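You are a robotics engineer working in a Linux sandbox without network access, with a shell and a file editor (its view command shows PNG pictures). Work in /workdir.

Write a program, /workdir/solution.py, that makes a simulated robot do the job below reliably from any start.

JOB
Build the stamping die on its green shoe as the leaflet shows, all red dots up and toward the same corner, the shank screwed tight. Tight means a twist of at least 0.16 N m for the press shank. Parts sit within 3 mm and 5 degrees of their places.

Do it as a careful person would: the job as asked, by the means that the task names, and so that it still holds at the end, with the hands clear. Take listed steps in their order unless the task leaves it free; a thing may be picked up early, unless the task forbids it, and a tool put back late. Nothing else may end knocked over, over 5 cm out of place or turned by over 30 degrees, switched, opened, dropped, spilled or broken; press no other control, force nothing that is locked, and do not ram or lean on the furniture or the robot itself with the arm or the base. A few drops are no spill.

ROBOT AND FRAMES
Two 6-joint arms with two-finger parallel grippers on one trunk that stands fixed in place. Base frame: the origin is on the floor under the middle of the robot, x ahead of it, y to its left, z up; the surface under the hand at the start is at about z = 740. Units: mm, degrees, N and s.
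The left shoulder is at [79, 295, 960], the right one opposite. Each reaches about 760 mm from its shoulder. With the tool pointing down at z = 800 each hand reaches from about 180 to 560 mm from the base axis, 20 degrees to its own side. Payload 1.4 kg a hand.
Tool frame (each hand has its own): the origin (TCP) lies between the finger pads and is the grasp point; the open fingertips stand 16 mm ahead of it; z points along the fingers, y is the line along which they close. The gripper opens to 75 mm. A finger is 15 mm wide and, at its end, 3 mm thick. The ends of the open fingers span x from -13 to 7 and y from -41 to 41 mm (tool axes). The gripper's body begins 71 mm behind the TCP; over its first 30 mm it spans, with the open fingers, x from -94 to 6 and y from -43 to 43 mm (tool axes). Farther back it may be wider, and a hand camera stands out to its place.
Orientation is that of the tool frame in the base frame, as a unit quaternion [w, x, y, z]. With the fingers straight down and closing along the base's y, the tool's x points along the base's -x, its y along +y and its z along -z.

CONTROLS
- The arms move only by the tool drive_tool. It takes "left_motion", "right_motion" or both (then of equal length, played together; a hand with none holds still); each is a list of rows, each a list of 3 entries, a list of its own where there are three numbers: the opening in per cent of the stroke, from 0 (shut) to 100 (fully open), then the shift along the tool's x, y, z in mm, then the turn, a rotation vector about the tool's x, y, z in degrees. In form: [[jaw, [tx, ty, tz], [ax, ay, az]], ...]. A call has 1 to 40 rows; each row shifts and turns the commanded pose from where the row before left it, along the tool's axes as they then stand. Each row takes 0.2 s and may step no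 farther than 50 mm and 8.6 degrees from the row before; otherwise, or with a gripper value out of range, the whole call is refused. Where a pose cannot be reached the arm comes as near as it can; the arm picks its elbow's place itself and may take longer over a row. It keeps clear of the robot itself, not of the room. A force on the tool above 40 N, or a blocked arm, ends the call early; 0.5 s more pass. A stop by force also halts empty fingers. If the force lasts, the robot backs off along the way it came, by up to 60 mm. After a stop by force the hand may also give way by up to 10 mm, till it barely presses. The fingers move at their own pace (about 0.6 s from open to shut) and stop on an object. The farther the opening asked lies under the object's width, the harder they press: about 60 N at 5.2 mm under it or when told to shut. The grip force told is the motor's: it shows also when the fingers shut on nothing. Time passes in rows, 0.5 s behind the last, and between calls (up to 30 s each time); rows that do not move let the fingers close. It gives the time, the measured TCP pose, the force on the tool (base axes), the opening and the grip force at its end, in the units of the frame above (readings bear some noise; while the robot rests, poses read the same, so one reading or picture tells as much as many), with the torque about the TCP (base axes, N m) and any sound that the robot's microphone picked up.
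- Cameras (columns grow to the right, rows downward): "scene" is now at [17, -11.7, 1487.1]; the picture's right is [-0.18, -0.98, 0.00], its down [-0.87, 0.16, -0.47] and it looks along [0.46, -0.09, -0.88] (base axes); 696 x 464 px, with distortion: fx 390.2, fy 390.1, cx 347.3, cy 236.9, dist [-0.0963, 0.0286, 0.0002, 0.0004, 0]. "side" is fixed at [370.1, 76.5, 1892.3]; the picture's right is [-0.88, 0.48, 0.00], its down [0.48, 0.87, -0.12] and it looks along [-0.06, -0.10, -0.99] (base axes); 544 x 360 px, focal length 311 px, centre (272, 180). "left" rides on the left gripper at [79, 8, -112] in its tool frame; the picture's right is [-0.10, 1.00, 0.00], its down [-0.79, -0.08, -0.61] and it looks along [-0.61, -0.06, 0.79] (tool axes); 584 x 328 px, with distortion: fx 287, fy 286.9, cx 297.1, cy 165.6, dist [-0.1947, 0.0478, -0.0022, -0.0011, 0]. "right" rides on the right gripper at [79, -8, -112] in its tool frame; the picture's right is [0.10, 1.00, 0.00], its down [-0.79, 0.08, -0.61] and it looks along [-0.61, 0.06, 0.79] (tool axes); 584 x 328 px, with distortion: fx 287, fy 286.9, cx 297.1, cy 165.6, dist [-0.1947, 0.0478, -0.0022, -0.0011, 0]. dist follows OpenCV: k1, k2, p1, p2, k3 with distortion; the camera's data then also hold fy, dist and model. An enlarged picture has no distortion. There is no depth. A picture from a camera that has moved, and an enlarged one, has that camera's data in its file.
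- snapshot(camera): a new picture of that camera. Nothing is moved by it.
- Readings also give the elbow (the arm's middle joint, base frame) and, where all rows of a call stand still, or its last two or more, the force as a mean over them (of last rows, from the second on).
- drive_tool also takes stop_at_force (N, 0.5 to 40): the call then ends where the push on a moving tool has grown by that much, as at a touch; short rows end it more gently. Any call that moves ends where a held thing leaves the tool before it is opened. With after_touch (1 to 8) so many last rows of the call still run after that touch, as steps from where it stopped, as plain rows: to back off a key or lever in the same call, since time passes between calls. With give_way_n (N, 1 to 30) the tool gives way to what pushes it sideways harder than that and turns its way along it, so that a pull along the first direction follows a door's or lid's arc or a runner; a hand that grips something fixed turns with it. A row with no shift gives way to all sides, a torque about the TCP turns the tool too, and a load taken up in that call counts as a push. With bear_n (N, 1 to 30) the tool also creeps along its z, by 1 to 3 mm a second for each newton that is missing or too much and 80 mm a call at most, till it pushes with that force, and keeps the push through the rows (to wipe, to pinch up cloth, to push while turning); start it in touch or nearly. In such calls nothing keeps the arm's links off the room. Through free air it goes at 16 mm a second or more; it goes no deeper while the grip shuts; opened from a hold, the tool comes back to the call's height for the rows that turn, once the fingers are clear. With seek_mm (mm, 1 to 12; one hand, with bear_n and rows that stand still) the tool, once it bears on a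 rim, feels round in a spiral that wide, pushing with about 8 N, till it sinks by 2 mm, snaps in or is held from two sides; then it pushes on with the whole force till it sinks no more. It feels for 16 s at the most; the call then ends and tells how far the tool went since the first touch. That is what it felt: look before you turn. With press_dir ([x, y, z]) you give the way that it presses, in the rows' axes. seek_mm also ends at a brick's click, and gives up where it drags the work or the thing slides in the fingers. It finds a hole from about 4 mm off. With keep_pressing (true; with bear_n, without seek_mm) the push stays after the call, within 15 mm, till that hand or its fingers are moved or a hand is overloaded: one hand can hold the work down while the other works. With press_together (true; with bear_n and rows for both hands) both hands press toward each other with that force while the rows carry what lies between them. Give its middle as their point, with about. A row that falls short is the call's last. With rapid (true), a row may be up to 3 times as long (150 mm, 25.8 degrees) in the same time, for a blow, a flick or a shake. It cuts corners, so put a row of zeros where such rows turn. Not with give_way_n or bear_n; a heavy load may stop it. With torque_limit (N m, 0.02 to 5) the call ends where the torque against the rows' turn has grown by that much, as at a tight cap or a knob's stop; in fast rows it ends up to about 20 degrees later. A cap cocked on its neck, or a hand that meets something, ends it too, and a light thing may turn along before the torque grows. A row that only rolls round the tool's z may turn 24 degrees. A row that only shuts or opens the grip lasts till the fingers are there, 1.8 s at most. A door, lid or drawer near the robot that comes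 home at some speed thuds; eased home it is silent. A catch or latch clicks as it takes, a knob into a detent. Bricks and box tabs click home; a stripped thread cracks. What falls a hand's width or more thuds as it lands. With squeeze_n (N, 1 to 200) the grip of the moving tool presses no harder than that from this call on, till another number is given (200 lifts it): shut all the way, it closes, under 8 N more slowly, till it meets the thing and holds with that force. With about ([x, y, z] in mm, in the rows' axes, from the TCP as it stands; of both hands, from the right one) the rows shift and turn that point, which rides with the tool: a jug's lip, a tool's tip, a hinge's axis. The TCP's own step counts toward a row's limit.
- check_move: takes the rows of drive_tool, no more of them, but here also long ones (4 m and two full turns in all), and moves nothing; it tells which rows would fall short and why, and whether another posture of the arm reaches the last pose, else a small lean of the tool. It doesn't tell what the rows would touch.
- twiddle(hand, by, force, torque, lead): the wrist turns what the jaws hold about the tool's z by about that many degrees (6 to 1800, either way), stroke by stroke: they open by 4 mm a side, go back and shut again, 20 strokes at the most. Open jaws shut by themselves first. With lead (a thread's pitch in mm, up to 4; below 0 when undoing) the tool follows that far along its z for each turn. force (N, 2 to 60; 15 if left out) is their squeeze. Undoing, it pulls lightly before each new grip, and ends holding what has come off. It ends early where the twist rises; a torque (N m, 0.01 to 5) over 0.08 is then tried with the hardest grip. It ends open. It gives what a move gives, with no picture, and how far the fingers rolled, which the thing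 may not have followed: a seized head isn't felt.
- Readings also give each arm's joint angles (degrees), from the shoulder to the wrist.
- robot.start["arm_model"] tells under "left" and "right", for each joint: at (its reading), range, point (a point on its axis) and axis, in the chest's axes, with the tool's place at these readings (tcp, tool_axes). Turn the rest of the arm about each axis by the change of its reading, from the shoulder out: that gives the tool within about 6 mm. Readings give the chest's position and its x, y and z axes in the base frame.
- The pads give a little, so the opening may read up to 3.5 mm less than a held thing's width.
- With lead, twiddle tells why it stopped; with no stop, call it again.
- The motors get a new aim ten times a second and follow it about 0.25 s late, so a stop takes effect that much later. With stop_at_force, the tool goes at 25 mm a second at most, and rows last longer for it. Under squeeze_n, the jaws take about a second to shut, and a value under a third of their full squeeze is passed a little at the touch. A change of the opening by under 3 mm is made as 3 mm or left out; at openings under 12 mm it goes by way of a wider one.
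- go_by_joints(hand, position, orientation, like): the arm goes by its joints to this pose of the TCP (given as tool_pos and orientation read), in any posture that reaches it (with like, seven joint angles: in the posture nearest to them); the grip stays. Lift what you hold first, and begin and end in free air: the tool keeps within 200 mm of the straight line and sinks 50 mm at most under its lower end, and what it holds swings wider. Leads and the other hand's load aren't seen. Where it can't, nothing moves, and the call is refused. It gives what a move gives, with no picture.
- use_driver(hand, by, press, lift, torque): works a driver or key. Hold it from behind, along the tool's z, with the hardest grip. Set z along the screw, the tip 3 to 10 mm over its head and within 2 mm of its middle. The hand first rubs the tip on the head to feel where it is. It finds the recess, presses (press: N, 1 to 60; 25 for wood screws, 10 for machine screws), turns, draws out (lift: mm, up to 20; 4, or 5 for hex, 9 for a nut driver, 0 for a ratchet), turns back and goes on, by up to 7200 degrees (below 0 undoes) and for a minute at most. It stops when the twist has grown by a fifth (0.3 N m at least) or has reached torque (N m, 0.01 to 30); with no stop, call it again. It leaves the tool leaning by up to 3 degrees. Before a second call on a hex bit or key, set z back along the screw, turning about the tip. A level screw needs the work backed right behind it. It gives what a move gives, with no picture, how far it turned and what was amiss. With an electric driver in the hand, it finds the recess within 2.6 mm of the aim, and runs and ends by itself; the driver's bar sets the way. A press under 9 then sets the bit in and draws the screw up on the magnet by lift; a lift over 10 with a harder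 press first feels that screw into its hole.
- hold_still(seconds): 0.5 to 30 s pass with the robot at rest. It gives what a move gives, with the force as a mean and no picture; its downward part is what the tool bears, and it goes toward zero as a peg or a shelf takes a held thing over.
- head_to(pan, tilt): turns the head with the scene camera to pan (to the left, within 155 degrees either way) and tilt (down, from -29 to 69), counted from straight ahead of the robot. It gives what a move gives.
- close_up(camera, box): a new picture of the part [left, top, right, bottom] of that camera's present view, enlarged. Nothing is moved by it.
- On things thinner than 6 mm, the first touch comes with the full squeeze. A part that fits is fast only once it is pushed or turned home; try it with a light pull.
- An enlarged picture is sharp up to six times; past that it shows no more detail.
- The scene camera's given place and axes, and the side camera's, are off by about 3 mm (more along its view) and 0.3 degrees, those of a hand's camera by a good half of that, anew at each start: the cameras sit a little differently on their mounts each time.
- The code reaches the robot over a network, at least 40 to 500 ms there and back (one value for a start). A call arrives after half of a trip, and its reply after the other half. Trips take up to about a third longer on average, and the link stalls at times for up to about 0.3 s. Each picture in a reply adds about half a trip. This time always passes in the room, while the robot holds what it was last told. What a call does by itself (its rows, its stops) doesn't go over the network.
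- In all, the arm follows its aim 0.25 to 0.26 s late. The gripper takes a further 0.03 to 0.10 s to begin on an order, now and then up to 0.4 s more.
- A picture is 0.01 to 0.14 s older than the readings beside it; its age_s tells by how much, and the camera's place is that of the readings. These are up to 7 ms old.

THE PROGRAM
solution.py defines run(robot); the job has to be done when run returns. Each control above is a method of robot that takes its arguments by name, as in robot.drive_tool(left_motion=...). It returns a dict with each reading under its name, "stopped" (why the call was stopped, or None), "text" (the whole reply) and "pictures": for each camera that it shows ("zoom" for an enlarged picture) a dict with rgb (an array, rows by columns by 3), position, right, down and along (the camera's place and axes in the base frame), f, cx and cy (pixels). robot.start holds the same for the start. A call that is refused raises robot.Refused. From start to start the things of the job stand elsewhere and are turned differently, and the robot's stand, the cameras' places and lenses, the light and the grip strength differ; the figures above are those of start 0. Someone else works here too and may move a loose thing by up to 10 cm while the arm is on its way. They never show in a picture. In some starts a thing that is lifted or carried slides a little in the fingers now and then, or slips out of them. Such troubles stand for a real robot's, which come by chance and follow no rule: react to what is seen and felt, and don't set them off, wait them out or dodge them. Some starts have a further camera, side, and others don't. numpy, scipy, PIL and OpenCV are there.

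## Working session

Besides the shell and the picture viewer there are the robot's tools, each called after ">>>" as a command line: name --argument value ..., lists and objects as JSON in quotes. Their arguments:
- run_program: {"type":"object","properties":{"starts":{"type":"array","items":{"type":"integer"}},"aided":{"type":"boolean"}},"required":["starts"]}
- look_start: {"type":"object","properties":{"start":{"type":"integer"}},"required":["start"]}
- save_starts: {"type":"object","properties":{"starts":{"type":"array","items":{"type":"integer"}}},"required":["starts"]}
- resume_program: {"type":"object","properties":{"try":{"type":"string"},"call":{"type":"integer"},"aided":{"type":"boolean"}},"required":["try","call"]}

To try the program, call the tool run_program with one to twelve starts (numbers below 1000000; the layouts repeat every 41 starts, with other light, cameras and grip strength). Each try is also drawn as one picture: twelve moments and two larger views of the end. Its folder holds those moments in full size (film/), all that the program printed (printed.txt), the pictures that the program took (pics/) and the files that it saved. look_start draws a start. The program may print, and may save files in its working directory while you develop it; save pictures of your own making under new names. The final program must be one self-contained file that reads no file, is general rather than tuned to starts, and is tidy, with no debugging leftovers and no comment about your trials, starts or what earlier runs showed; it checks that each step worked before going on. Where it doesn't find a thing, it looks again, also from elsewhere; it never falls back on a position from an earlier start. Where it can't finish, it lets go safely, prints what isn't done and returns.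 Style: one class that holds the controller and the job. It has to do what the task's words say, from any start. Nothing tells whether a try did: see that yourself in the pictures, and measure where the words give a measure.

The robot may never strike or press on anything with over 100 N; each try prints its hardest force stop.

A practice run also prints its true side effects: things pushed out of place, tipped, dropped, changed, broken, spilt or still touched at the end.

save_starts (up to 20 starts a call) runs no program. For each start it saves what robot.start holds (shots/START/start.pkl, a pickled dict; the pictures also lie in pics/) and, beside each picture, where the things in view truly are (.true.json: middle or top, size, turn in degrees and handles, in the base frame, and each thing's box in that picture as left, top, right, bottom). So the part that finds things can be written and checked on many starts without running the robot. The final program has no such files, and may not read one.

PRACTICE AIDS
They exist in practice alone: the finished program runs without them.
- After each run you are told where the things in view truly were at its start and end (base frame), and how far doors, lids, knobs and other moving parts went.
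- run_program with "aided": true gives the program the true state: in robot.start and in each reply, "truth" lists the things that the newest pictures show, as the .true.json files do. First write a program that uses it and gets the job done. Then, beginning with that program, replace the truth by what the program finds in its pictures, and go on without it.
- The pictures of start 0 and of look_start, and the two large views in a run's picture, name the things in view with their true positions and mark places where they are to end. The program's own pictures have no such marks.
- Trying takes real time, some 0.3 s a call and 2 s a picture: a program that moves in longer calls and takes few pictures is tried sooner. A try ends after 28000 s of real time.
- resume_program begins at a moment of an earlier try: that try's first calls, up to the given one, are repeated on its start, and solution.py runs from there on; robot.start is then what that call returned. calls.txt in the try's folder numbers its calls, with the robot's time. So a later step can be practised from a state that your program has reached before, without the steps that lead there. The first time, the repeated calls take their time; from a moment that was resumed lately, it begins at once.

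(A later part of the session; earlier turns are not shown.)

```bash
cd /workdir && cat src/a_geometry.py src/b_shapes.py
```

```text
"""Builds the stamping die on its shoe.

The head camera finds the parts.  Each is then picked up and set in its seat under the hand's own
camera, which measures the held part and the die in one picture by fitting their edges.
Units: mm, N, s; angles in radians unless a name or a call says degrees.  Poses are 4x4 matrices.
"""
import copy
import functools
import itertools
from types import SimpleNamespace

import cv2
import numpy as np
from scipy.linalg import block_diag
from scipy.spatial import ConvexHull
from scipy.spatial.transform import Rotation

DEG = np.pi / 180
TABLE = 740.0
X, Y, Z = np.eye(3)


# ---------------------------------------------------------------------------------- poses

def rot(vector):
    return cv2.Rodrigues(np.asarray(vector, float))[0]


def rotvec(R):
    return Rotation.from_matrix(R).as_rotvec()


def pose(p=(0, 0, 0), R=np.eye(3)):
    T = np.eye(4)
    T[:3, :3], T[:3, 3] = R, p
    return T


def turn(axis, angle, about=(0, 0, 0)):
    R = rot(np.multiply(axis, angle))
    return pose(about - R @ about, R)


def inv(T):
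    return np.linalg.inv(T)


def apply(T, points):
    return np.asarray(points) @ np.swapaxes(T[..., :3, :3], -1, -2) + (T[:3, 3] if T.ndim == 2 else T[:, None, :3, 3])


def offset(A, B):
    """The shift and the turn that lead from pose A to pose B, in their parent's axes."""
    return np.r_[B[:3, 3] - A[:3, 3], rotvec(B[:3, :3] @ A[:3, :3].T)]


def moved(T, step):
    return pose(T[:3, 3] + step[:3], rot(step[3:]) @ T[:3, :3])


def raised(T, height):
    return pose((0, 0, height)) @ T


def norm(v):
    return float(np.linalg.norm(v))


def spread(shift, degrees):
    """The covariance of a pose, from its standard deviations along and about the three axes."""
    return np.diag(np.r_[np.broadcast_to(shift, 3), np.broadcast_to(degrees, 3) * DEG] ** 2 + 1e-10)


# --------------------------------------------------------------------------------- shapes

def rect(length, width, x=0, y=0):
    return 4, x, y, length / 2, width / 2


def disc(diameter, x=0, y=0):
    return 16, x, y, diameter / 2, diameter / 2


class Shape:
    """A body as the cameras and the planner know it: edge samples, convex solids, coloured spots."""

    def __init__(self, spacing=2.0):
        self.spacing = spacing
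        self.edges = np.zeros((0, 7))       # point, tangent, radius of the tube whose outline is seen
        self.solids = []                    # half-spaces of a solid and of the holes through it
        self.boxes = []                     # middle, half sizes, whether it is round
        self.spots = []                     # point on the surface, its colour
        self.low, self.high = np.full(3, np.inf), np.full(3, -np.inf)

    def line(self, a, b, radii=(0, 0)):
        a, b = np.array(a, float), np.array(b, float)
        n = max(2, round(norm(b - a) / self.spacing))
        s = (np.arange(n)[:, None] + 0.5) / n
        rows = np.c_[a + s * (b - a), np.tile((b - a) / norm(b - a), (n, 1)), radii[0] + s * (radii[1] - radii[0])]
        self.edges = np.vstack([self.edges, rows])
        return self

    def outline(self, figure, z, tube=0):
        sides, x, y, a, b = figure
        if sides == 4:
            corners = [(x - a, y - b, z), (x + a, y - b, z), (x + a, y + b, z), (x - a, y + b, z)]
            for i in range(4):
                self.line(corners[i - 1], corners[i])
        else:
            n = 16 if a < 5 else 28 if a < 10 else 40
            c, s = np.cos(np.arange(n) * 2 * np.pi / n), np.sin(np.arange(n) * 2 * np.pi / n)
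            self.edges = np.vstack([self.edges, np.c_[x + a * c, y + a * s, z + 0 * c, -s, c, 0 * c, tube + 0 * c]])
        return self

    @staticmethod
    def half_spaces(figure, z0, z1, grow, slope=0):
        sides, x, y, a, b = figure
        k = np.arange(sides)
        c, s = np.cos(k * 2 * np.pi / sides), np.sin(k * 2 * np.pi / sides)
        reach = np.where(k % 2, b, a) * (np.cos(np.pi / sides) if sides > 4 and grow < 0 else 1) + grow
        walls = np.c_[c, s, slope + 0 * c, reach + c * x + s * y + slope * z0]
        return np.vstack([walls, [0, 0, 1, z1 + grow], [0, 0, -1, grow - z0]])

    def solid(self, figure, z0, z1, holes=(), slope=0):
        sides, x, y, a, b = figure
        self.solids.append((self.half_spaces(figure, z0, z1, -0.15, slope),
                            [self.half_spaces(hole, z0, z1, 0.15) for hole in holes]))
        self.boxes.append((np.array([x, y, (z0 + z1) / 2]), np.array([a, b, (z1 - z0) / 2]), sides > 4))
        return self.cover([(x - a, y - b, z0), (x + a, y + b, z1)])

    def cover(self, points):
        self.low, self.high = np.min([self.low, *points], 0), np.max([self.high, *points], 0)
        self.middle, self.sizes = (self.low + self.high) / 2, self.high - self.low
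        return self

    def prism(self, figure, z0, z1, holes=(), top=None, rims=(True, True)):
        """An upright box or cylinder with holes through it; with `top`, a cone that ends in this diameter."""
        sides, x, y, a, _ = figure
        upper = figure if top is None else disc(top, x, y)
        for rim, z, shown in zip((figure, upper), (z0, z1), rims):
            if shown:
                self.outline(rim, z)
        for hole in holes:
            self.outline(hole, z0).outline(hole, z1)
        for n, cx, cy, dx, dy in (figure, *holes):
            if n == 4:
                for i, j in itertools.product((-1, 1), repeat=2):
                    self.line((cx + i * dx, cy + j * dy, z0), (cx + i * dx, cy + j * dy, z1))
        if sides > 4:
            for side in (-1, 1):
                self.line((x, y, z0), (x, y, z1), (side * a, side * upper[3]))
        return self.solid(figure, z0, z1, holes, (a - upper[3]) / (z1 - z0))

    def hull(self, points):
        planes = np.unique(ConvexHull(points).equations.round(5), axis=0)
        self.solids.append((planes * [1, 1, 1, -1], []))
        return self.cover(points)

    def paint(self, colour, xs, ys, zs):
        self.spots += [(np.array(p, float), colour) for p in itertools.product(xs, ys, zs)]
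        return self

    def dot(self, diameter, x, y, z):
        return self.outline(disc(diameter, x, y), z).paint("red", (x - 1, x + 1), (y - 1, y + 1), (z,))

    def contour(self, eye):
        """The points and tangents of the edges, with the outlines of round faces as seen from `eye`."""
        points, tangents, radii = self.edges[:, :3], self.edges[:, 3:6], self.edges[:, 6:]
        side = np.cross(tangents, eye - points)
        distance = np.linalg.norm(side, axis=1, keepdims=True) + 1e-9
        side /= distance
        k = np.minimum(np.abs(radii) / distance, 1)
        return points + radii * side * np.sqrt(1 - k * k) + np.abs(radii) * k * np.cross(side, tangents), tangents

    def hides(self, eye, points):
        """Which of the points this body hides from `eye`."""
        def span(planes, index):
            rate = (eye - points[index]) @ planes[:, :3].T
            t = (planes[:, 3] - points[index] @ planes[:, :3].T) / np.where(np.abs(rate) < 1e-9, 1e-9, rate)
            return np.where(rate <= -1e-9, t, 0).max(1), np.where(rate > -1e-9, t, 1).min(1)

        hidden = np.zeros(len(points), bool)
        rays, way = points - eye, self.middle - eye
        near = (rays @ way) ** 2 > (rays * rays).sum(1) * (way @ way - self.sizes @ self.sizes / 4)
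        for planes, holes in self.solids if near.any() else ():
            index = np.flatnonzero(near & ~hidden)
            enter, leave = span(planes, index)
            keep = enter < leave
            for hole in holes:
                index, enter, leave = index[keep], enter[keep], leave[keep]
                a, b = span(hole, index)
                keep = (a > enter + 1e-9) | (b < leave - 1e-9)
            hidden[index[keep]] = True
        return hidden

    def distance(self, points):
        """The signed distance of points from the body, its holes taken as filled."""
        nearest = np.full(points.shape[:-1], np.inf)
        for middle, half, is_round in self.boxes:
            d = np.abs(points - middle)
            if is_round:
                d = np.stack([np.hypot(d[..., 0], d[..., 1]) - half[0], d[..., 2] - half[2]], -1)
            else:
                d = d - half
            nearest = np.minimum(nearest, np.linalg.norm(np.maximum(d, 0), axis=-1) + np.minimum(d.max(-1), 0))
        return nearest

    def resting(self, tilt):
        """Its pose on the table, over the origin, when it is turned by this rotation vector in degrees."""
        T = pose(R=rot(np.multiply(tilt, DEG))) @ pose(-self.middle)
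        tangents = self.edges[:, 3:6] @ T[:3, :3].T
        lowest = apply(T, self.edges[:, :3])[:, 2] - np.abs(self.edges[:, 6]) * np.hypot(*tangents.T[:2])
        return raised(T, TABLE - lowest.min())


PILLAR_HOLES = [disc(16.6, -58), disc(16.6, 58)]
PUNCH_HOLES = [disc(6.5, -16), rect(22.2, 25.2, 12)]


def shoe_shape():
    shape = Shape(3).prism(rect(170, 100), 14, 24, [rect(65.6, 41.6), disc(17, -58), disc(17, 58)])
    shape.prism(rect(170, 100), 0, 14, rims=(True, False)).dot(12, -74, -39.5, 24)
    for x, y in itertools.product((-22, 22), (-29, 29)):
        shape.prism(disc(5, x, y), 24, 30.5, rims=(False, False))
        shape.prism(disc(5, x, y), 30.5, 33, top=2.6, rims=(False, True))
    return shape.paint("green", (-20, 0, 20), (-8, 8), (14,)).paint("grey", (-45, 0, 45, 75), (-42, 42), (24,))


def plate_shape(height, colour, holes):
    shape = Shape(3).prism(rect(152, 56), 0, height, PILLAR_HOLES + holes)
    return shape.paint(colour, (-50, -30, -10, 10, 30, 50), (-20, 20), (0, height))


def spring_shape():
    shape = Shape().solid(disc(27), 1, 31, [disc(19.5)])
    for side in (-1, 1):
        shape.outline(disc(23.2), 29.4, side * 2.6).outline(disc(23.2), 2.6, side * 2.6)
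        shape.line((0, 0, 6), (0, 0, 26), (side * 14, side * 14))
    for angle in np.arange(8) * 45 * DEG:
        shape.paint("blue", (11.6 * np.cos(angle),), (11.6 * np.sin(angle),), (0, 32))
    return shape


def mount_shape():
    """The robot's beam and shoulders."""
    shape = Shape().solid(rect(400, 856, -36), 788, 858)
    for y in (-300, 300):
        shape.solid(disc(100, 60, y), 858, 915).solid(disc(130, 60, y), 915, 1050)
    return shape


def leaflet_shape():
    shape = Shape(10).outline(rect(297, 420), 0).solid(rect(297, 420), -4, 0)
    return shape.paint("paper", (-144, 144), (-180, -90, 0, 90, 180), (0,)).paint("paper", (120,), (-190, -120, -50), (0,))


SHAPES = {
    "shoe": shoe_shape(),
    "insert": Shape().prism(rect(64, 40), 0, 20, PUNCH_HOLES).dot(8, -25, -13.2, 20)
                     .paint("dark", (-8, -3, 28), (-16, 16), (0, 20)).paint("dark", (-26,), (4, 14), (0, 20)),
    "guide": Shape().prism(rect(68, 14), 0, 14, [disc(6.5, -22), disc(6.5, 22)])
                    .paint("gold", (-30, -13, 0, 13, 30), (-3, 3), (0, 14))
                    .paint("gold", (-25, -8, 8, 25), (-7, 7), (7,)),
    "pillar": Shape().prism(disc(13), 0, 4.7, top=16, rims=(True, False))
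                     .prism(disc(16), 4.7, 107.3, rims=(True, False))
                     .prism(disc(16), 107.3, 112, top=13, rims=(False, True))
                     .paint("steel", (-5.7, 5.7), (-5.7, 5.7), (30, 56, 82)),
    "stripper": plate_shape(8, "dark", PUNCH_HOLES).dot(8, -68, -20, 8),
    "spring": spring_shape(),
    "punch plate": plate_shape(12, "grey", PUNCH_HOLES).dot(8, -68, -20, 12),
    "round punch": Shape(1.5).prism(disc(5.5), 0, 49, rims=(True, False))
                             .prism(disc(13), 49, 58, rims=(True, False))
                             .prism(disc(13), 58, 59, top=11.6, rims=(False, True))
                             .paint("gold", (-2, 2), (-2, 2), (10, 25, 40)),
    "square punch": Shape().prism(rect(21, 24), 0, 49, rims=(True, False))
                           .prism(rect(27, 30), 49, 58.3, rims=(True, False))
                           .prism(rect(26.2, 29.2), 58.3, 59, rims=(False, True))
                           .paint("gold", (-10.5, 10.5), (-6, 6), (10, 22, 34))
                           .paint("gold", (-5, 5), (-12, 12), (10, 22, 34)),
    "top plate": plate_shape(18, "orange", [disc(10)]),
    "shank": Shape(1.5).prism(disc(7.6), 0, 2, top=9.8, rims=(True, False))
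                       .prism(disc(9.8), 2, 6.8, rims=(False, True))
                       .prism(disc(28), 7, 19.5, rims=(True, False)).prism(disc(25), 19.5, 45, rims=(False, False))
                       .prism(disc(25), 45, 47, top=21)
                       .paint("black", (-8.9, 8.9), (-8.9, 8.9), (24, 32, 40)).paint("black", (-5, 5), (0,), (47,))
                       .paint("black", (-10, 10), (-10, 10), (13,)),
    "rest": Shape().prism(disc(40), 0, 10, [disc(11.8)]).paint("black", (-10, 10), (-10, 0, 10), (10,)),
    "block": Shape(4).prism(rect(210, 56), 0, 30, [disc(18, -75), disc(18, -25), disc(7.8, 25), rect(23.7, 26.6, 75)])
                     .paint("wood", (-95, -50, 0, 50, 97), (-20, 20), (30,)),
    "leaflet": leaflet_shape(),
    "mount": mount_shape(),
}

# The ways in which a thing can rest on the table, the usual one first: rotation vectors in degrees.
UPRIGHT, UPSIDE_DOWN = 0 * X, 180 * X
WAYS = {
    "leaflet": [-60 * Y],
    "block": [UPRIGHT],
    "shoe": [UPRIGHT],
    "top plate": [UPRIGHT],
    "punch plate": [UPRIGHT, UPSIDE_DOWN],
    "stripper": [UPRIGHT, UPSIDE_DOWN],
    "insert": [UPRIGHT, UPSIDE_DOWN, 90 * X, -90 * X],
    "square punch": [UPRIGHT, 86.5 * X, 86.5 * Y, UPSIDE_DOWN],
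    "guide": [UPRIGHT, 90 * X],
    "spring": [UPRIGHT, 90 * X],
    "rest": [UPRIGHT],
    "shank": [92.8 * X, UPSIDE_DOWN],
    "pillar": [90 * X, UPRIGHT],
    "round punch": [85.6 * X, UPSIDE_DOWN],
}
# Logarithms of brightness, red over green and green over blue, against the table's; and their spreads.
COLOURS = {
    "table": ((-0.1, 0, 0), (0.4, 0.035, 0.04)),
    "shade": ((-0.25, 0.01, 0.01), (0.5, 0.06, 0.07)),
    "paper": ((0.1, -0.03, -0.07), (0.3, 0.045, 0.06)),
    "grey": ((-0.2, -0.04, -0.1), (0.4, 0.04, 0.045)),
    "steel": ((-0.45, 0.03, 0.02), (0.3, 0.1, 0.15)),
    "dark": ((-1.05, -0.08, -0.15), (0.4, 0.09, 0.1)),
    "black": ((-1.0, -0.03, -0.07), (0.5, 0.09, 0.13)),
    "wood": ((-0.3, 0.18, 0.27), (0.4, 0.08, 0.11)),
    "gold": ((-0.55, 0.21, 0.8), (0.5, 0.13, 0.35)),
    "orange": ((-0.85, 0.6, 1.1), (0.5, 0.2, 0.4)),
    "red": ((-0.7, 1.1, 0), (0.6, 0.5, 0.25)),
    "green": ((-0.8, -0.38, 0.06), (0.5, 0.16, 0.14)),
    "blue": ((-0.65, -0.42, -0.7), (0.6, 0.25, 0.3)),
}
```

```bash
cd /workdir && (OMP_NUM_THREADS=1 nohup python3 sim.py 0 > sim0.txt 2>&1 &) ; cat src/c_sight.py
```

```text
# ---------------------------------------------------------------------------------- sight

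ON_TABLE = spread((4, 4, 0.2), (0.05, 0.05, 3))
GRID_STEP = 5
GRID = np.stack(np.meshgrid(np.arange(130, 1000, GRID_STEP), np.arange(-800, 470, GRID_STEP), TABLE + 2), -1)[:, :, 0]


class Frame:
    """A pose within a parent frame (the base frame if None), the covariance of it, and the body there."""

    def __init__(self, T, parent=None, cov=None, kind=None):
        self.T, self.parent, self.cov, self.kind = T, parent, cov, kind
        self.shape = SHAPES.get(kind)
        self.seat = None                    # where in its parent it is expected
        self.place = None                   # the hole or seat that it was last in or over
        self.built_in = False

    def put(self, parent, T, cov):
        self.parent, self.T, self.seat, self.cov = parent, T, T, cov

    def world(self):
        return self.T if self.parent is None else self.parent.world() @ self.T

    def rides_on(self, other):
        return self is other or (self.parent is not None and self.parent.rides_on(other))

    def corners(self, margin=0):
        return apply(self.world(), list(itertools.product(*zip(self.shape.low - margin, self.shape.high + margin))))

    def middle(self):
        return apply(self.world(), self.shape.middle)

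    def distance(self, points):
        return self.shape.distance(apply(inv(self.world()), points))

    def extent(self):
        corners = self.corners()
        return corners.min(0), corners.max(0)

    def jacobian(self, points):
        """How base-frame points that ride on this frame move with its shift and turn: n x 3 x 6."""
        R = np.eye(3) if self.parent is None else self.parent.world()[:3, :3]
        arms = points - self.world()[:3, 3]
        swing = np.cross(R.T[None], arms[:, None]).transpose(0, 2, 1)
        return np.concatenate([np.broadcast_to(R, swing.shape), swing], 2)


class Place(Frame):
    """The seat of a part in or on a host, and how far the part goes in from its first touch."""

    def __init__(self, kind, host, seat, depth):
        super().__init__(pose(seat), host, kind=kind)
        self.depth, self.taken = depth, False
        self.covered = self.shape.sizes[0] > 100    # whether the part, held over it, hides it from the hand

    def error(self, part):
        return offset(self.world(), part.world())

    def foot_height(self, part):
        """How high over the seat the part's foot is, at its higher end."""
        error = self.error(part)
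        return error[2] + norm(error[3:5]) * 0.38 * self.shape.sizes[0]

    def root(self):
        return self.parent.parent or self.parent


class View:
    """An enlarged picture, which has no distortion, and the frame of its camera."""

    def __init__(self, picture, camera, blockers):
        self.camera, self.blockers = camera, blockers
        self.f, self.centre = picture["f"], np.array([picture["cx"], picture["cy"]])
        self.rgb = picture["rgb"]
        self.size = np.array(self.rgb.shape[1::-1])
        self.image = cv2.GaussianBlur(self.rgb.astype(np.float32), (0, 0), 0.9)
        shown = cv2.dilate(self.rgb.max(2), np.ones((5, 5)))
        self.filled = cv2.erode(shown, np.ones((11, 11)), borderValue=0) > 0
        self.edge_maps = {}

    def project(self, points):
        local = apply(inv(self.camera.world()), points)
        return self.f * local[:, :2] / np.maximum(local[:, 2:], 1e-3) + self.centre, local

    def pixel(self, points):
        """The rows and the columns at which points show; the picture's rim for those outside."""
        return tuple(np.clip(self.project(points)[0].round(), 0, self.size - 1).astype(int).T[::-1])

    def visible(self, points, bodies):
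        index = np.flatnonzero(self.filled[self.pixel(points)])
        eye = self.camera.world()[:3, 3]
        for body in dict.fromkeys([*self.blockers, *bodies]):
            T = inv(body.world())
            index = index[~body.shape.hides(apply(T, eye), apply(T, points[index]))]
        return index

    def contour(self, body):
        T = body.world()
        points, tangents = body.shape.contour(apply(inv(T), self.camera.world()[:3, 3]))
        return apply(T, points), tangents @ T[:3, :3].T

    def visible_edges(self, bodies):
        """For each body, the indices of its edge samples that are in sight."""
        points = [self.contour(body)[0] for body in bodies]
        index = self.visible(np.vstack(points), bodies)
        ends = np.cumsum([0] + [len(p) for p in points])
        return {body: index[(index >= a) & (index < b)] - a for body, a, b in zip(bodies, ends, ends[1:])}

    def samples(self, seen, free):
        """Pixels and normals of edge samples, and how the pixels move with the free frames."""
        R = self.camera.world()[:3, :3]
        out = []
        for body, index in seen.items():
            points, tangents = (a[index] for a in self.contour(body))
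            pixels, local = self.project(points)
            normals = np.cross(local, tangents @ R)[:, :2]
            normals /= np.linalg.norm(normals, axis=1, keepdims=True) + 1e-9
            flow = (R.T[None, :2] - (local[:, :2] / local[:, 2:])[..., None] * R.T[2]) * (self.f / local[:, 2])[:, None, None]
            J = np.zeros((len(index), 2, 6 * len(free)))
            for k, frame in enumerate(free):
                sign = body.rides_on(frame) - self.camera.rides_on(frame)
                if sign:
                    J[..., 6 * k:6 * k + 6] = sign * flow @ frame.jacobian(points)
            out.append((pixels, normals, J))
        return [np.concatenate(column) for column in zip(*out)]

    def edges_near(self, pixels, normals, width, count=4):
        """The offsets and strengths of the strongest edges across each sample."""
        steps = np.arange(-width - 2, width + 3)
        profile = 0
        for aside in (-1.5, 0, 1.5):
            at = (pixels + aside * normals[:, ::-1] * [-1, 1])[:, None] + steps[:, None] * normals[:, None]
            profile = profile + cv2.remap(self.image, at.astype(np.float32), None, cv2.INTER_LINEAR,
                                          borderMode=cv2.BORDER_REPLICATE) / 3
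        slope = np.linalg.norm(profile[:, 2:] - profile[:, :-2], axis=2) / 2
        a, b, c = slope[:, :-2], slope[:, 1:-1], slope[:, 2:]
        strengths = np.where((b >= a) & (b > c), b, 0)
        offsets = steps[2:-2] + np.clip(0.5 * (a - c) / np.minimum(a - 2 * b + c, -1e-6), -1, 1)
        best = np.argsort(-strengths, axis=1)[:, :count]
        strengths = np.take_along_axis(strengths, best, 1)
        return np.take_along_axis(offsets, best, 1), strengths ** 2 / (strengths ** 2 + 3.0 ** 2)

    def edge_map(self, step):
        """For eight directions, how near each pixel of a picture reduced by `step` lies to such an edge."""
        if 1 not in self.edge_maps:
            gx, gy = (cv2.Sobel(self.image, -1, *d) / 8 for d in ((1, 0), (0, 1)))
            xx, yy, xy = (gx * gx).sum(2), (gy * gy).sum(2), (gx * gy).sum(2)
            power = np.hypot(xx - yy, 2 * xy)
            angle = np.arctan2(2 * xy, xx - yy)
            strength = power / (power + 3.5 ** 2)
            self.edge_maps[1] = [strength * np.clip(np.cos(angle - k * np.pi / 4), 0, 1) ** 3 for k in range(8)]
        key = ("reduced", step)
        if key not in self.edge_maps:
            maps = [cv2.dilate(m, np.ones((step | 1, step | 1)))[::step, ::step] for m in self.edge_maps[1]]
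            self.edge_maps[key] = np.pad([cv2.GaussianBlur(m, (0, 0), 0.8) for m in maps], ((0, 0), (1, 1), (1, 1)))
        return self.edge_maps[key]

    def support(self, seen):
        """The share of the edge samples that lie on an edge of the picture."""
        if sum(map(len, seen.values())) < 8:
            return 0.0
        pixels, normals, _ = self.samples(seen, [])
        offsets, weights = self.edges_near(pixels, normals, 3)
        return float((weights * np.exp(-(offsets / 1.6) ** 2)).max(1).mean())

    def refine(self, seen, free, prior, widths):
        """Moves the free frames till the edges meet the picture's.  Returns what the picture tells of them."""
        stiffness = np.zeros((6 * len(free),) * 2)
        for k, frame in enumerate(free):
            stiffness[6 * k:6 * k + 6, 6 * k:6 * k + 6] = np.linalg.inv(frame.cov)
        information = 0 * stiffness
        if sum(map(len, seen.values())) < 8:
            return information
        for width in widths:
            pixels, normals, J = self.samples(seen, free)
            J = np.einsum("ni,nij->nj", normals, J)
            offsets, weights = self.edges_near(pixels, normals, width)
            pull = stiffness @ np.concatenate([offset(frame.T, T) for frame, T in zip(free, prior)])
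            step = np.zeros(len(pull))
            for sigma in np.geomspace(width / 2.2, max(0.7, width / 5), 4):
                likely = weights * np.exp(-0.5 * ((offsets - (J @ step)[:, None]) / sigma) ** 2)
                likely /= (likely.sum(1, keepdims=True) + 0.15) * (1.5 * sigma) ** 2
                information = (J * likely.sum(1)[:, None]).T @ J
                step = np.linalg.solve(information + stiffness, J.T @ (likely * offsets).sum(1) + pull)
            for k, frame in enumerate(free):
                frame.T = moved(frame.T, step[6 * k:6 * k + 6])
        return information

    def guesses(self, seen, frame, count, budget=40000):
        """Tries a grid of poses over the frame's spread; returns the best distinct ones and the grid's step."""
        pixels, normals, J = self.samples(seen, [frame])
        keep = np.linspace(0, len(pixels) - 1, min(len(pixels), 130)).astype(int)
        root = np.linalg.cholesky(frame.cov)
        pixels, normals, J = pixels[keep], normals[keep], J[keep] @ root
        _, reach, modes = np.linalg.svd(np.einsum("ni,nij->nj", normals, J) / np.sqrt(len(keep)), full_matrices=False)
        step = 2
        while np.prod(2 * np.floor(2.8 * reach / step + 0.4) + 1) > 3 * budget:
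            step += 1
        ticks = [np.arange(-n, n + 1) * step / max(r, 1e-6) for r, n in zip(reach, (2.8 * reach / step + 0.4).astype(int))]
        grid = np.stack(np.meshgrid(*ticks, indexing="ij"), -1).reshape(-1, 6)
        grid = grid[(grid ** 2).sum(1) < 3.3 ** 2]
        maps = self.edge_map(step)
        plane = np.round(np.arctan2(normals[:, 1], normals[:, 0]) / np.pi * 8).astype(np.int32) % 8
        motion, trials = (J @ modes.T / step).astype(np.float32), grid.astype(np.float32)
        column, row = (np.clip(trials @ motion[:, a].T + (pixels[:, a] / step + 1.5).astype(np.float32),
                               0, maps.shape[2 - a] - 1).astype(np.int32) for a in (0, 1))
        scores = maps.ravel()[(plane * maps.shape[1] + row) * maps.shape[2] + column].mean(1)
        scores -= 0.004 * (grid ** 2).sum(1)
        found = []
        while len(found) < count and scores.max() > -1:
            best = np.argmax(scores)
            found.append((float(scores[best]), moved(frame.T, root @ modes.T @ grid[best])))
            scores[np.linalg.norm((grid - grid[best]) * reach, axis=1) < 2.1 * step] = -1
        return found, step

    def search(self, bodies, frame, count=5):
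        """Finds the pose of one frame within its spread.  Returns how well the bodies' edges then fit."""
        prior = frame.T
        seen = self.visible_edges(bodies)
        if sum(map(len, seen.values())) < 12:
            return 0.0
        found, step = self.guesses(seen, frame, count)
        results = []
        for _, frame.T in found:
            self.refine(seen, [frame], [prior], (2 * step + 2, step + 2, 4))
            seen_now = self.visible_edges(bodies)
            self.refine(seen_now, [frame], [prior], (4, 3))
            away = offset(prior, frame.T)
            support = self.support(seen_now)
            results.append((support - 0.003 * away @ np.linalg.solve(frame.cov, away), support, frame.T))
        _, support, frame.T = max(results, key=lambda result: result[0])
        return support

    def shortlist(self, bodies, poses, count):
        """Of many rough poses of the first body, the few that look best, each moved to its best guess."""
        root, ranked = bodies[0], []
        for root.T in poses:
            seen = self.visible_edges(bodies)
            if sum(map(len, seen.values())) > 25:
                score, root.T = self.guesses(seen, root, 1, 2500)[0][0]
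                ranked.append((score * (0.4 + self.agreement(bodies)), root.T))
        return [T for _, T in sorted(ranked, key=lambda guess: -guess[0])[:count]]

    def search_among(self, body, poses):
        """Finds a body near one of many poses.  Returns how well its edges then fit."""
        fits = [(0.0, body.T)]
        for body.T in self.shortlist([body], poses, 6):
            fits.append((self.search([body], body, 2), body.T))
        support, body.T = max(fits, key=lambda fit: fit[0])
        return support

    def tints(self, points):
        return np.log(self.image[self.pixel(points)] + 4) @ np.array([[1 / 3, 1, 0], [1 / 3, -1, 1], [1 / 3, 0, -1]])

    def table_tint(self):
        """The table's colour in this picture: that of the yellowish part of all that is in sight at its level."""
        points = GRID[::2, ::2].reshape(-1, 3)
        tints = self.tints(points[self.visible(points, [])])
        if len(tints) < 10:
            return np.array([5.1, 0.08, 0.12])
        tint = tints[np.argsort(tints[:, 1] + tints[:, 2])[len(tints) * 7 // 10]]
        for _ in range(3):
            tint = np.median(tints[np.abs(tints - tint)[:, 1:].max(1) < 0.045], 0)
        return tint

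    def likeness(self, points, colours):
        """How much the picture has these colours at these points."""
        means, spreads = np.moveaxis([COLOURS[colour] for colour in colours], 1, 0)
        return np.exp(-0.25 * (((self.tints(points) - self.table_tint - means) / spreads) ** 2).sum(1) ** 2)

    def agreement(self, bodies):
        """How well the picture has the first body's colours, each colour counting alike."""
        points, colours = (np.array(column) for column in zip(*bodies[0].shape.spots))
        points = apply(bodies[0].world(), points)
        index = self.visible(points, bodies)
        if not len(index):
            return 0.0
        alike = self.likeness(points[index], colours[index])
        return float(np.mean([alike[colours[index] == colour].mean() for colour in set(colours[index])]))

    def lacks_dot(self, body):
        """Whether the body's red dot should be in sight, but isn't there."""
        points = apply(body.world(), np.reshape([p for p, colour in body.shape.spots if colour == "red"], (-1, 3)))
        points = points[self.visible(points, [body])]
        return len(points) > 2 and self.tints(points)[:, 1].max() < 0.4

    def share_in_sight(self, bodies):
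        """How much of the first body's near side is in the picture and not hidden by something else."""
        T, points = inv(bodies[0].world()), self.contour(bodies[0])[0]
        facing = ~bodies[0].shape.hides(apply(T, self.camera.world()[:3, 3]), apply(T, points))
        return len(self.visible(points, bodies[:1])) / facing.sum()

    def confirm(self, bodies, count=2):
        """Fits bodies that ride on the first of them.  Tells how sure it is that they are there."""
        support = self.search(bodies, bodies[0], count)
        low, high = bodies[0].extent()
        ring = GRID[((GRID > low - 16) & (GRID < high + 16))[..., :2].all(2)]
        ring = ring[np.abs(bodies[0].distance(ring) - 11) < 5]
        ring = ring[self.visible(ring, bodies)]
        bare = self.likeness(ring, ["shade"]).mean() if len(ring) else 0
        return (support * (0.5 + 0.5 * self.agreement(bodies)) * min(1.0, 0.3 + bare)
                * min(1.0, 0.2 + self.share_in_sight(bodies)))

    def seeds(self, body, size, count):
        """The places on the table's level where a patch of the body's colours shows, with table round it."""
        points = GRID.reshape(-1, 3)
        index = self.visible(points, [])

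        rows, columns = self.pixel(points[index])
        busy = self.edge_map(8).max(0)[rows // 8 + 1, columns // 8 + 1]

        def share(colours, weights, blur):
            values = np.zeros(len(points), np.float32)
            values[index] = weights * np.max([self.likeness(points[index], [colour]) for colour in colours], 0)
            return cv2.GaussianBlur(values.reshape(GRID.shape[:2]), (0, 0), blur / GRID_STEP)

        patches = share({colour for _, colour in body.shape.spots}, busy, size / 3.5)
        patches *= np.sqrt(share(["table"], 1, size / 2 + 10))
        peaks = (patches > 0.03) & (patches == cv2.dilate(patches, np.ones((int(size / GRID_STEP) | 1,) * 2)))
        return GRID[peaks][np.argsort(-patches[peaks])[:count]]

    def locate(self, bodies, tilt, doubt):
        """Looks all over the table for the first body, resting so, with the others on it.  Puts it where it
        fits best and tells how well."""
        root, eye = bodies[0], self.camera.world()[:3, 3]
        way = root.shape.resting(tilt)
        middle = apply(way, root.shape.middle)
        sizes = np.sort(root.shape.sizes)
        is_round = all(box[2] for box in root.shape.boxes) and abs(way[2, 2]) > 0.9
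        root.cov = spread((sizes[2] / 9 + 4, sizes[2] / 9 + 4, 0.1), (0.05, 0.05, 4))
        seeds = self.seeds(root, np.sqrt(sizes[1] * sizes[2]), 5)
        places = seeds + (eye - seeds) * (middle[2] - seeds[:, 2:]) / (eye[2] - seeds[:, 2:])
        yaws = np.arange(0, 1 if is_round else 360, 15) * DEG
        guesses = self.shortlist(bodies, [pose(p * [1, 1, 0], rot(Z * yaw)) @ way for p in places for yaw in yaws], 6)
        root.cov, fits = ON_TABLE + doubt, [(0.0, way)]
        for root.T in guesses:
            score = self.confirm(bodies)
            if all(other.distance(root.middle()) > 0 for other in self.blockers):
                fits.append((score, root.T))
        score, T = max(fits, key=lambda fit: fit[0])
        place, R = apply(T, root.shape.middle), T[:3, :3] @ way[:3, :3].T
        root.T = pose(place * [1, 1, 0], rot(Z * np.arctan2(R[1, 0] - R[0, 1], R[0, 0] + R[1, 1]))) @ way
        return score
```

```bash
cd /workdir && cat src/d_arm.py src/e_hand.py
```

```text
# ------------------------------------------------------------------------------------ arm

def turns(axis, angles):
    return Rotation.from_rotvec(np.multiply.outer(angles, axis)).as_matrix()


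class Arm:
    """Kinematics of one arm, and an estimate of how its true pose differs from its readings.

    Joint angles are counted about base z, three times y, then z and x of the level arm.  The errors are
    a fixed offset and a changing slack for each joint, and a shift and a tilt of the arm's base.
    """

    UPPER, FORE, WRIST, SHOULDER = 264.0, np.array([245.0, 60.0]), 74.0, 20.0
    TCP = np.array([44.0, 0.0, 166.3])      # from the crossing of the last two axes, in tool axes
    TOOL = rot(Y * 90 * DEG)
    SLACK = np.array([0.2, 0.2, 0.25, 0.4, 0.4, 0.4]) * DEG

    def __init__(self, name, start):
        model = start["arm_model"][name]
        self.name, self.side = name, 1 if name == "left" else -1
        self.base = np.add(start["chest position"], np.multiply(model["point"][0], [1, 1, 0]))
        sign = -self.side * np.array([1, -self.side, -self.side, -self.side, -1, 1])
        ranges = np.delete(model["range"], 2, axis=0) - np.array([0, 0, 90, 0, 90, 0])[:, None]
        self.limits = np.sort(sign[:, None] * ranges, axis=1) * DEG
        self.errors = np.zeros(18)
        self.cov = np.diag(np.r_[np.full(6, 2.2 * DEG), self.SLACK, np.full(3, 9.0), np.full(3, 0.6 * DEG)] ** 2)
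        self.tool = Frame(np.eye(4))
        self.camera = Frame(None, self.tool, spread(1.7, 0.02))
        self.fingers = Frame(np.eye(4), self.tool)
        self.q = self.aim = self.held = None
        self.origin = self.pickup = None    # where the held part was taken from, and the tool's pose there
        self.looks = 0
        self.gap = self.jaw = self.width = 75.0

    def joints_at(self, q):
        """Shoulder, elbow, wrist pitch joint and wrist crossing for n x 6 joint angles: n x 4 x 3."""
        pitch = np.cumsum(q[:, 1:4], axis=1)
        c, s = np.cos(pitch).T, np.sin(pitch).T
        out = np.cumsum([self.SHOULDER + 0 * c[0], self.UPPER * s[0], self.FORE @ [c[1], s[1]], self.WRIST * c[2]], 0).T
        up = np.cumsum([0 * c[0], self.UPPER * c[0], self.FORE @ [-s[1], c[1]], -self.WRIST * s[2]], 0).T
        return self.base + np.stack([out * np.cos(q[:, :1]), out * np.sin(q[:, :1]), up], -1)

    def forward(self, q):
        many = np.atleast_2d(q)
        T = np.tile(np.eye(4), (len(many), 1, 1))
        T[:, :3, :3] = (turns(Z, many[:, 0]) @ turns(Y, many[:, 1:4].sum(1)) @ turns(Z, many[:, 4])
                        @ turns(X, many[:, 5]) @ self.TOOL)
        T[:, :3, 3] = self.joints_at(many)[:, 3] + T[:, :3, :3] @ self.TCP
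        return T if np.ndim(q) == 2 else T[0]

    def inverse(self, T, offsets=0):
        """Joint readings for tool poses, and the room in degrees that is left to the nearest joint limit."""
        many = T.reshape(-1, 4, 4)
        wrist = many[:, :3, 3] - many[:, :3, :3] @ self.TCP - self.base
        swing = np.arctan2(wrist[:, 1], wrist[:, 0])
        M = turns(Z, -swing) @ many[:, :3, :3] @ self.TOOL.T
        pitch = np.arctan2(-M[:, 2, 0], M[:, 0, 0])
        out = np.hypot(wrist[:, 0], wrist[:, 1]) - self.SHOULDER - self.WRIST * np.cos(pitch)
        up = wrist[:, 2] + self.WRIST * np.sin(pitch)
        span, fore = np.hypot(out, up), norm(self.FORE)
        cosine = (span ** 2 - self.UPPER ** 2 - fore ** 2) / (2 * self.UPPER * fore)
        bend = np.arccos(np.clip(cosine, -1, 1))
        shoulder = np.arctan2(out, up) - np.arctan2(fore * np.sin(bend), self.UPPER + fore * np.cos(bend))
        elbow = bend - np.arctan2(*self.FORE)
        q = np.c_[swing, shoulder, elbow, pitch - shoulder - elbow, np.arcsin(np.clip(M[:, 1, 0], -1, 1)),
                  np.arctan2(-M[:, 1, 2], M[:, 1, 1])] - offsets
        room = np.minimum(q - self.limits[:, 0], self.limits[:, 1] - q).min(1) / DEG
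        stretch = np.minimum(bend, q[:, 2] + np.arctan2(*self.FORE)) / DEG
        room = np.minimum(room, (stretch - 12) / 2 - 50 * np.maximum(cosine - 1, 0))
        return (q, room) if T.ndim == 3 else (q[0], room[0])

    def stand(self, errors):
        return moved(pose(self.base), errors[12:]) @ pose(-self.base)

    def placed(self, q, errors=None):
        """Where the tool truly is at these joint readings."""
        errors = self.errors if errors is None else errors
        return self.stand(errors) @ self.forward(q + errors[:6] + errors[6:12])

    def solve(self, T):
        """The joint readings at which the tool truly is at these poses, and the room left."""
        return self.inverse(inv(self.stand(self.errors)) @ T, self.errors[:6] + self.errors[6:12])

    def off_body(self, path, balls):
        """How far these balls on the tool stay from the robot's body, in truth and by the readings."""
        free = np.full(len(path), 40.0)
        for poses in (self.placed(path), self.forward(path)):
            near = poses[:, 0, 3] < 380
            distances = SHAPES["mount"].distance(apply(poses[near], balls[:, :3])) - balls[:, 3]
            free[near] = np.minimum(free[near], distances.min(1))
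        return free

    def read(self, reply):
        w, *v = reply[self.name + "_orientation"]
        self.q = self.inverse(pose(reply[self.name + "_tool_pos"], Rotation.from_quat([*v, w]).as_matrix()))[0]
        self.gap = reply[self.name + "_finger_gap"]
        self.tool.T = self.placed(self.q)

    def expect(self):
        """Forgets part of the slack before a new look, and gives the tool its pose and covariance."""
        keep = np.r_[np.ones(6), np.full(6, 0.5), np.ones(6)]
        self.errors = self.errors * keep
        self.cov = self.cov * np.outer(keep, keep) + np.diag((1 - keep ** 2) * np.tile(self.SLACK, 3) ** 2)
        self.tool.T = self.placed(self.q)
        self.flow = np.array([offset(self.tool.T, self.placed(self.q, self.errors + step)) * 1e5
                              for step in np.eye(18) * 1e-5]).T
        self.tool.cov = self.flow @ self.cov @ self.flow.T + spread(0.1, 0.01)

    def learn(self, cov):
        """Takes in that the tool has been seen at its frame's pose, with this covariance."""
        self.looks += 1
        gain = self.cov @ self.flow.T @ np.linalg.inv(self.tool.cov)
        for _ in range(3):
            self.errors = self.errors + gain @ offset(self.placed(self.q), self.tool.T)
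        self.cov = self.cov - gain @ (self.tool.cov - cov) @ gain.T


# ----------------------------------------------------------------------------------- hand

# A finger's cross-sections: z, least x, greatest x, thickness.
FINGER = np.array([(16, -5, 7, 3), (-12, -30, 7.4, 7), (-32, -56, 7.4, 15), (-46, -92, 7.4, 21), (-62, -94, 7.4, 24)])
LENS = np.array([79.0, 0.0, -112.0])


def finger_sections(heights):
    return np.c_[heights, np.transpose([np.interp(-heights, -FINGER[:, 0], column) for column in FINGER.T[1:]])]


def hand_shape(gap):
    """The gripper as its camera sees it."""
    shape = Shape().hull(list(itertools.product((-94, 8), (-65, 65), (-62, -100))))
    for side in (-1, 1):
        for pair in (FINGER[:2], FINGER[1:3], FINGER[2:]):
            shape.hull([(x, side * (gap / 2 + y), z + 0.5) for z, least, most, thick in pair
                        for x in (least - 1, most + 0.5) for y in (-0.7, thick + 1)])
        for a, b in (((5, 0, 15.3), (-2.5, 0, 15.3)), ((-7.2, 0, 13), (-21.4, 0, -5)), ((-21.4, 0, -5), (-40.2, 0, -35)),
                     ((7.4, 2.27, 12), (7.4, 5.84, -8)), ((7.4, 7.1, -14), (7.4, 21.7, -49))):
            shape.line(*[(x, side * (gap / 2 + y), z) for x, y, z in (a, b)])
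    return shape


@functools.lru_cache(None)
def hand_balls(*gaps):
    """Balls (x, y, z, radius) that cover the gripper, its camera and the wrist at these openings."""
    balls = []
    for z, least, most, thick in finger_sections(np.array([16, 13, 9, 4, -2, -9, -18, -28, -38, -48, -60.0])):
        xs = np.linspace(least, most, max(3, int((most - least) / 16) + 2))
        for y in (min(gaps) / 2, max(gaps) / 2 + thick):
            balls += [(x, side * y, z, min(2, (16 - z) / 16)) for x in xs for side in (-1, 1)]
    balls += [(x, y, -67, 4.5) for x in np.linspace(-90, 2, 8) for y in np.linspace(-38, 38, 7)]
    balls += [(x, y, z, 12) for x in np.linspace(-83, -5, 4) for y in (-31, 0, 31) for z in (-84, -112)]
    balls += [(86, 0, -121, 20), (55, 0, -122, 14), (28, 0, -118, 14)]
    balls += [(-44, 0, z, 38) for z in (-140, -166, -195)]
    return np.array(balls)


# Per kind: the ways to close on it (axis, width, heights of the grip), and the turns that leave it the same.
HALF_TURN = [np.eye(4), turn(Z, np.pi)]
ANY_TURN = [turn(Z, k * 15 * DEG) for k in range(24)]
HOLDS = {
    "insert": ([(Y, 40, (12, 15, 17)), (X, 64, (12, 15, 17))], [np.eye(4)]),
    "guide": ([(X, 68, (7, 9)), (Y, 14, (7, 9))], HALF_TURN),
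    "pillar": ([(Y, 16, (75, 92))], ANY_TURN),
    "stripper": ([(Y, 56, (4.5, 6, 7.5))], [np.eye(4)]),
    "spring": ([(Y, 28, (16, 21))], ANY_TURN),
    "punch plate": ([(Y, 56, (5, 7, 9))], [np.eye(4)]),
    "round punch": ([(Y, 13, (55, 56.5))], ANY_TURN),
    "square punch": ([(Y, 30, (55, 56.5)), (X, 27, (55, 56.5))], HALF_TURN),
    "top plate": ([(Y, 56, (8, 11))], HALF_TURN),
    "shank": ([(Y, 25, (33, 38))], ANY_TURN),
    "rest": ([(Y, 40, (6, 7.5))], ANY_TURN),
}


def nearest_like(kind, T, other):
    """Of the poses in which a part looks as it does at T, the one that is turned least from `other`."""
    return min(T @ np.array(HOLDS[kind][1]), key=lambda like: norm(offset(like, other)[3:]))


def opening(width, margin):
    return min(75.0, width + 2 * margin)


@functools.lru_cache(None)
def grips(kind):
    """The grips on a part: poses of the tool in the part's frame, widths, costs for a poor hold, and whether
    the part's foot is out of the camera's sight."""
    shape, found = SHAPES[kind], []
    pad = np.array(list(itertools.product(np.arange(-6, 7, 1.5), (0,), np.arange(-12, 16, 1.5))))
    ways, symmetries = HOLDS[kind]
    signs = (1,) if len(symmetries) > 1 else (1, -1)
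    for (axis, width, heights), sign in itertools.product(ways, signs):
        balls = hand_balls(opening(width, 6))
        for height, angle, depth in itertools.product(heights, np.arange(-135, 136, 7.5), (2, 8, 13)):
            along = rot(axis * angle * DEG) @ -Z
            G = pose(height * Z - depth * along, np.c_[np.cross(sign * axis, along), sign * axis, along])
            touching = np.mean(shape.distance(apply(G, pad + Y * (width / 2 - 1.2))) < 0)
            room = shape.distance(apply(G, balls[:, :3])) - balls[:, 3]
            if touching > 0.1 and room.min() > 1.5:
                foot = apply(inv(G), np.zeros(3)) - LENS
                unseen = np.arctan2(-foot[0], foot[2]) < 12 * DEG
                found.append((G, width, 0.15 / touching, unseen))
    return [np.array(column) for column in zip(*found)]


def rough_grips(part):
    """Poses of the tool, askew and off the middle too, in which the fingers would shut on a part that lies on the
    table, and a cost for how askew and off they are."""
    T, shape = part.world(), part.shape
    top = part.extent()[1][2]
    level = np.flatnonzero(np.abs(T[2, :3]) < 0.5)
    short, long = level[np.argsort(shape.sizes[level])]
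    tips = np.array([(x, side * y, 16) for side in (-1, 1) for y in (40.5, shape.sizes[short] / 2) for x in (-5, 7)])
    poses, costs = [], []
    for yaw, roll, tilt in itertools.product(range(0, 360, 10), (-10, 0, 10), range(-30, 61, 10)):
        R = T[:3, long] * [1, 1, 0]
        R = rot(Z * (np.arctan2(R[1], R[0]) + yaw * DEG)) @ rot(X * roll * DEG) @ rot(Y * (180 - tilt) * DEG)
        drops = (tips @ R[2]).reshape(2, 2, 2).min(2)
        for height in {TABLE + 2.5, max(TABLE + 2.5, top - 16)}:
            z = height - drops.min()
            if z + drops[:, 1].max() < top - 3:
                for along in np.arange(-50, 51, 25):
                    if abs(along) < max(shape.sizes[long] / 2 - 20, 1):
                        middle = part.middle() + along * T[:3, long] - 10 * R[:, 2]
                        poses.append(pose((*middle[:2], z), R))
                        costs.append(abs(roll) / 15 + abs(along) / 80 + abs(np.sin(2 * yaw * DEG)))
    return np.array(poses), np.array(costs)
```

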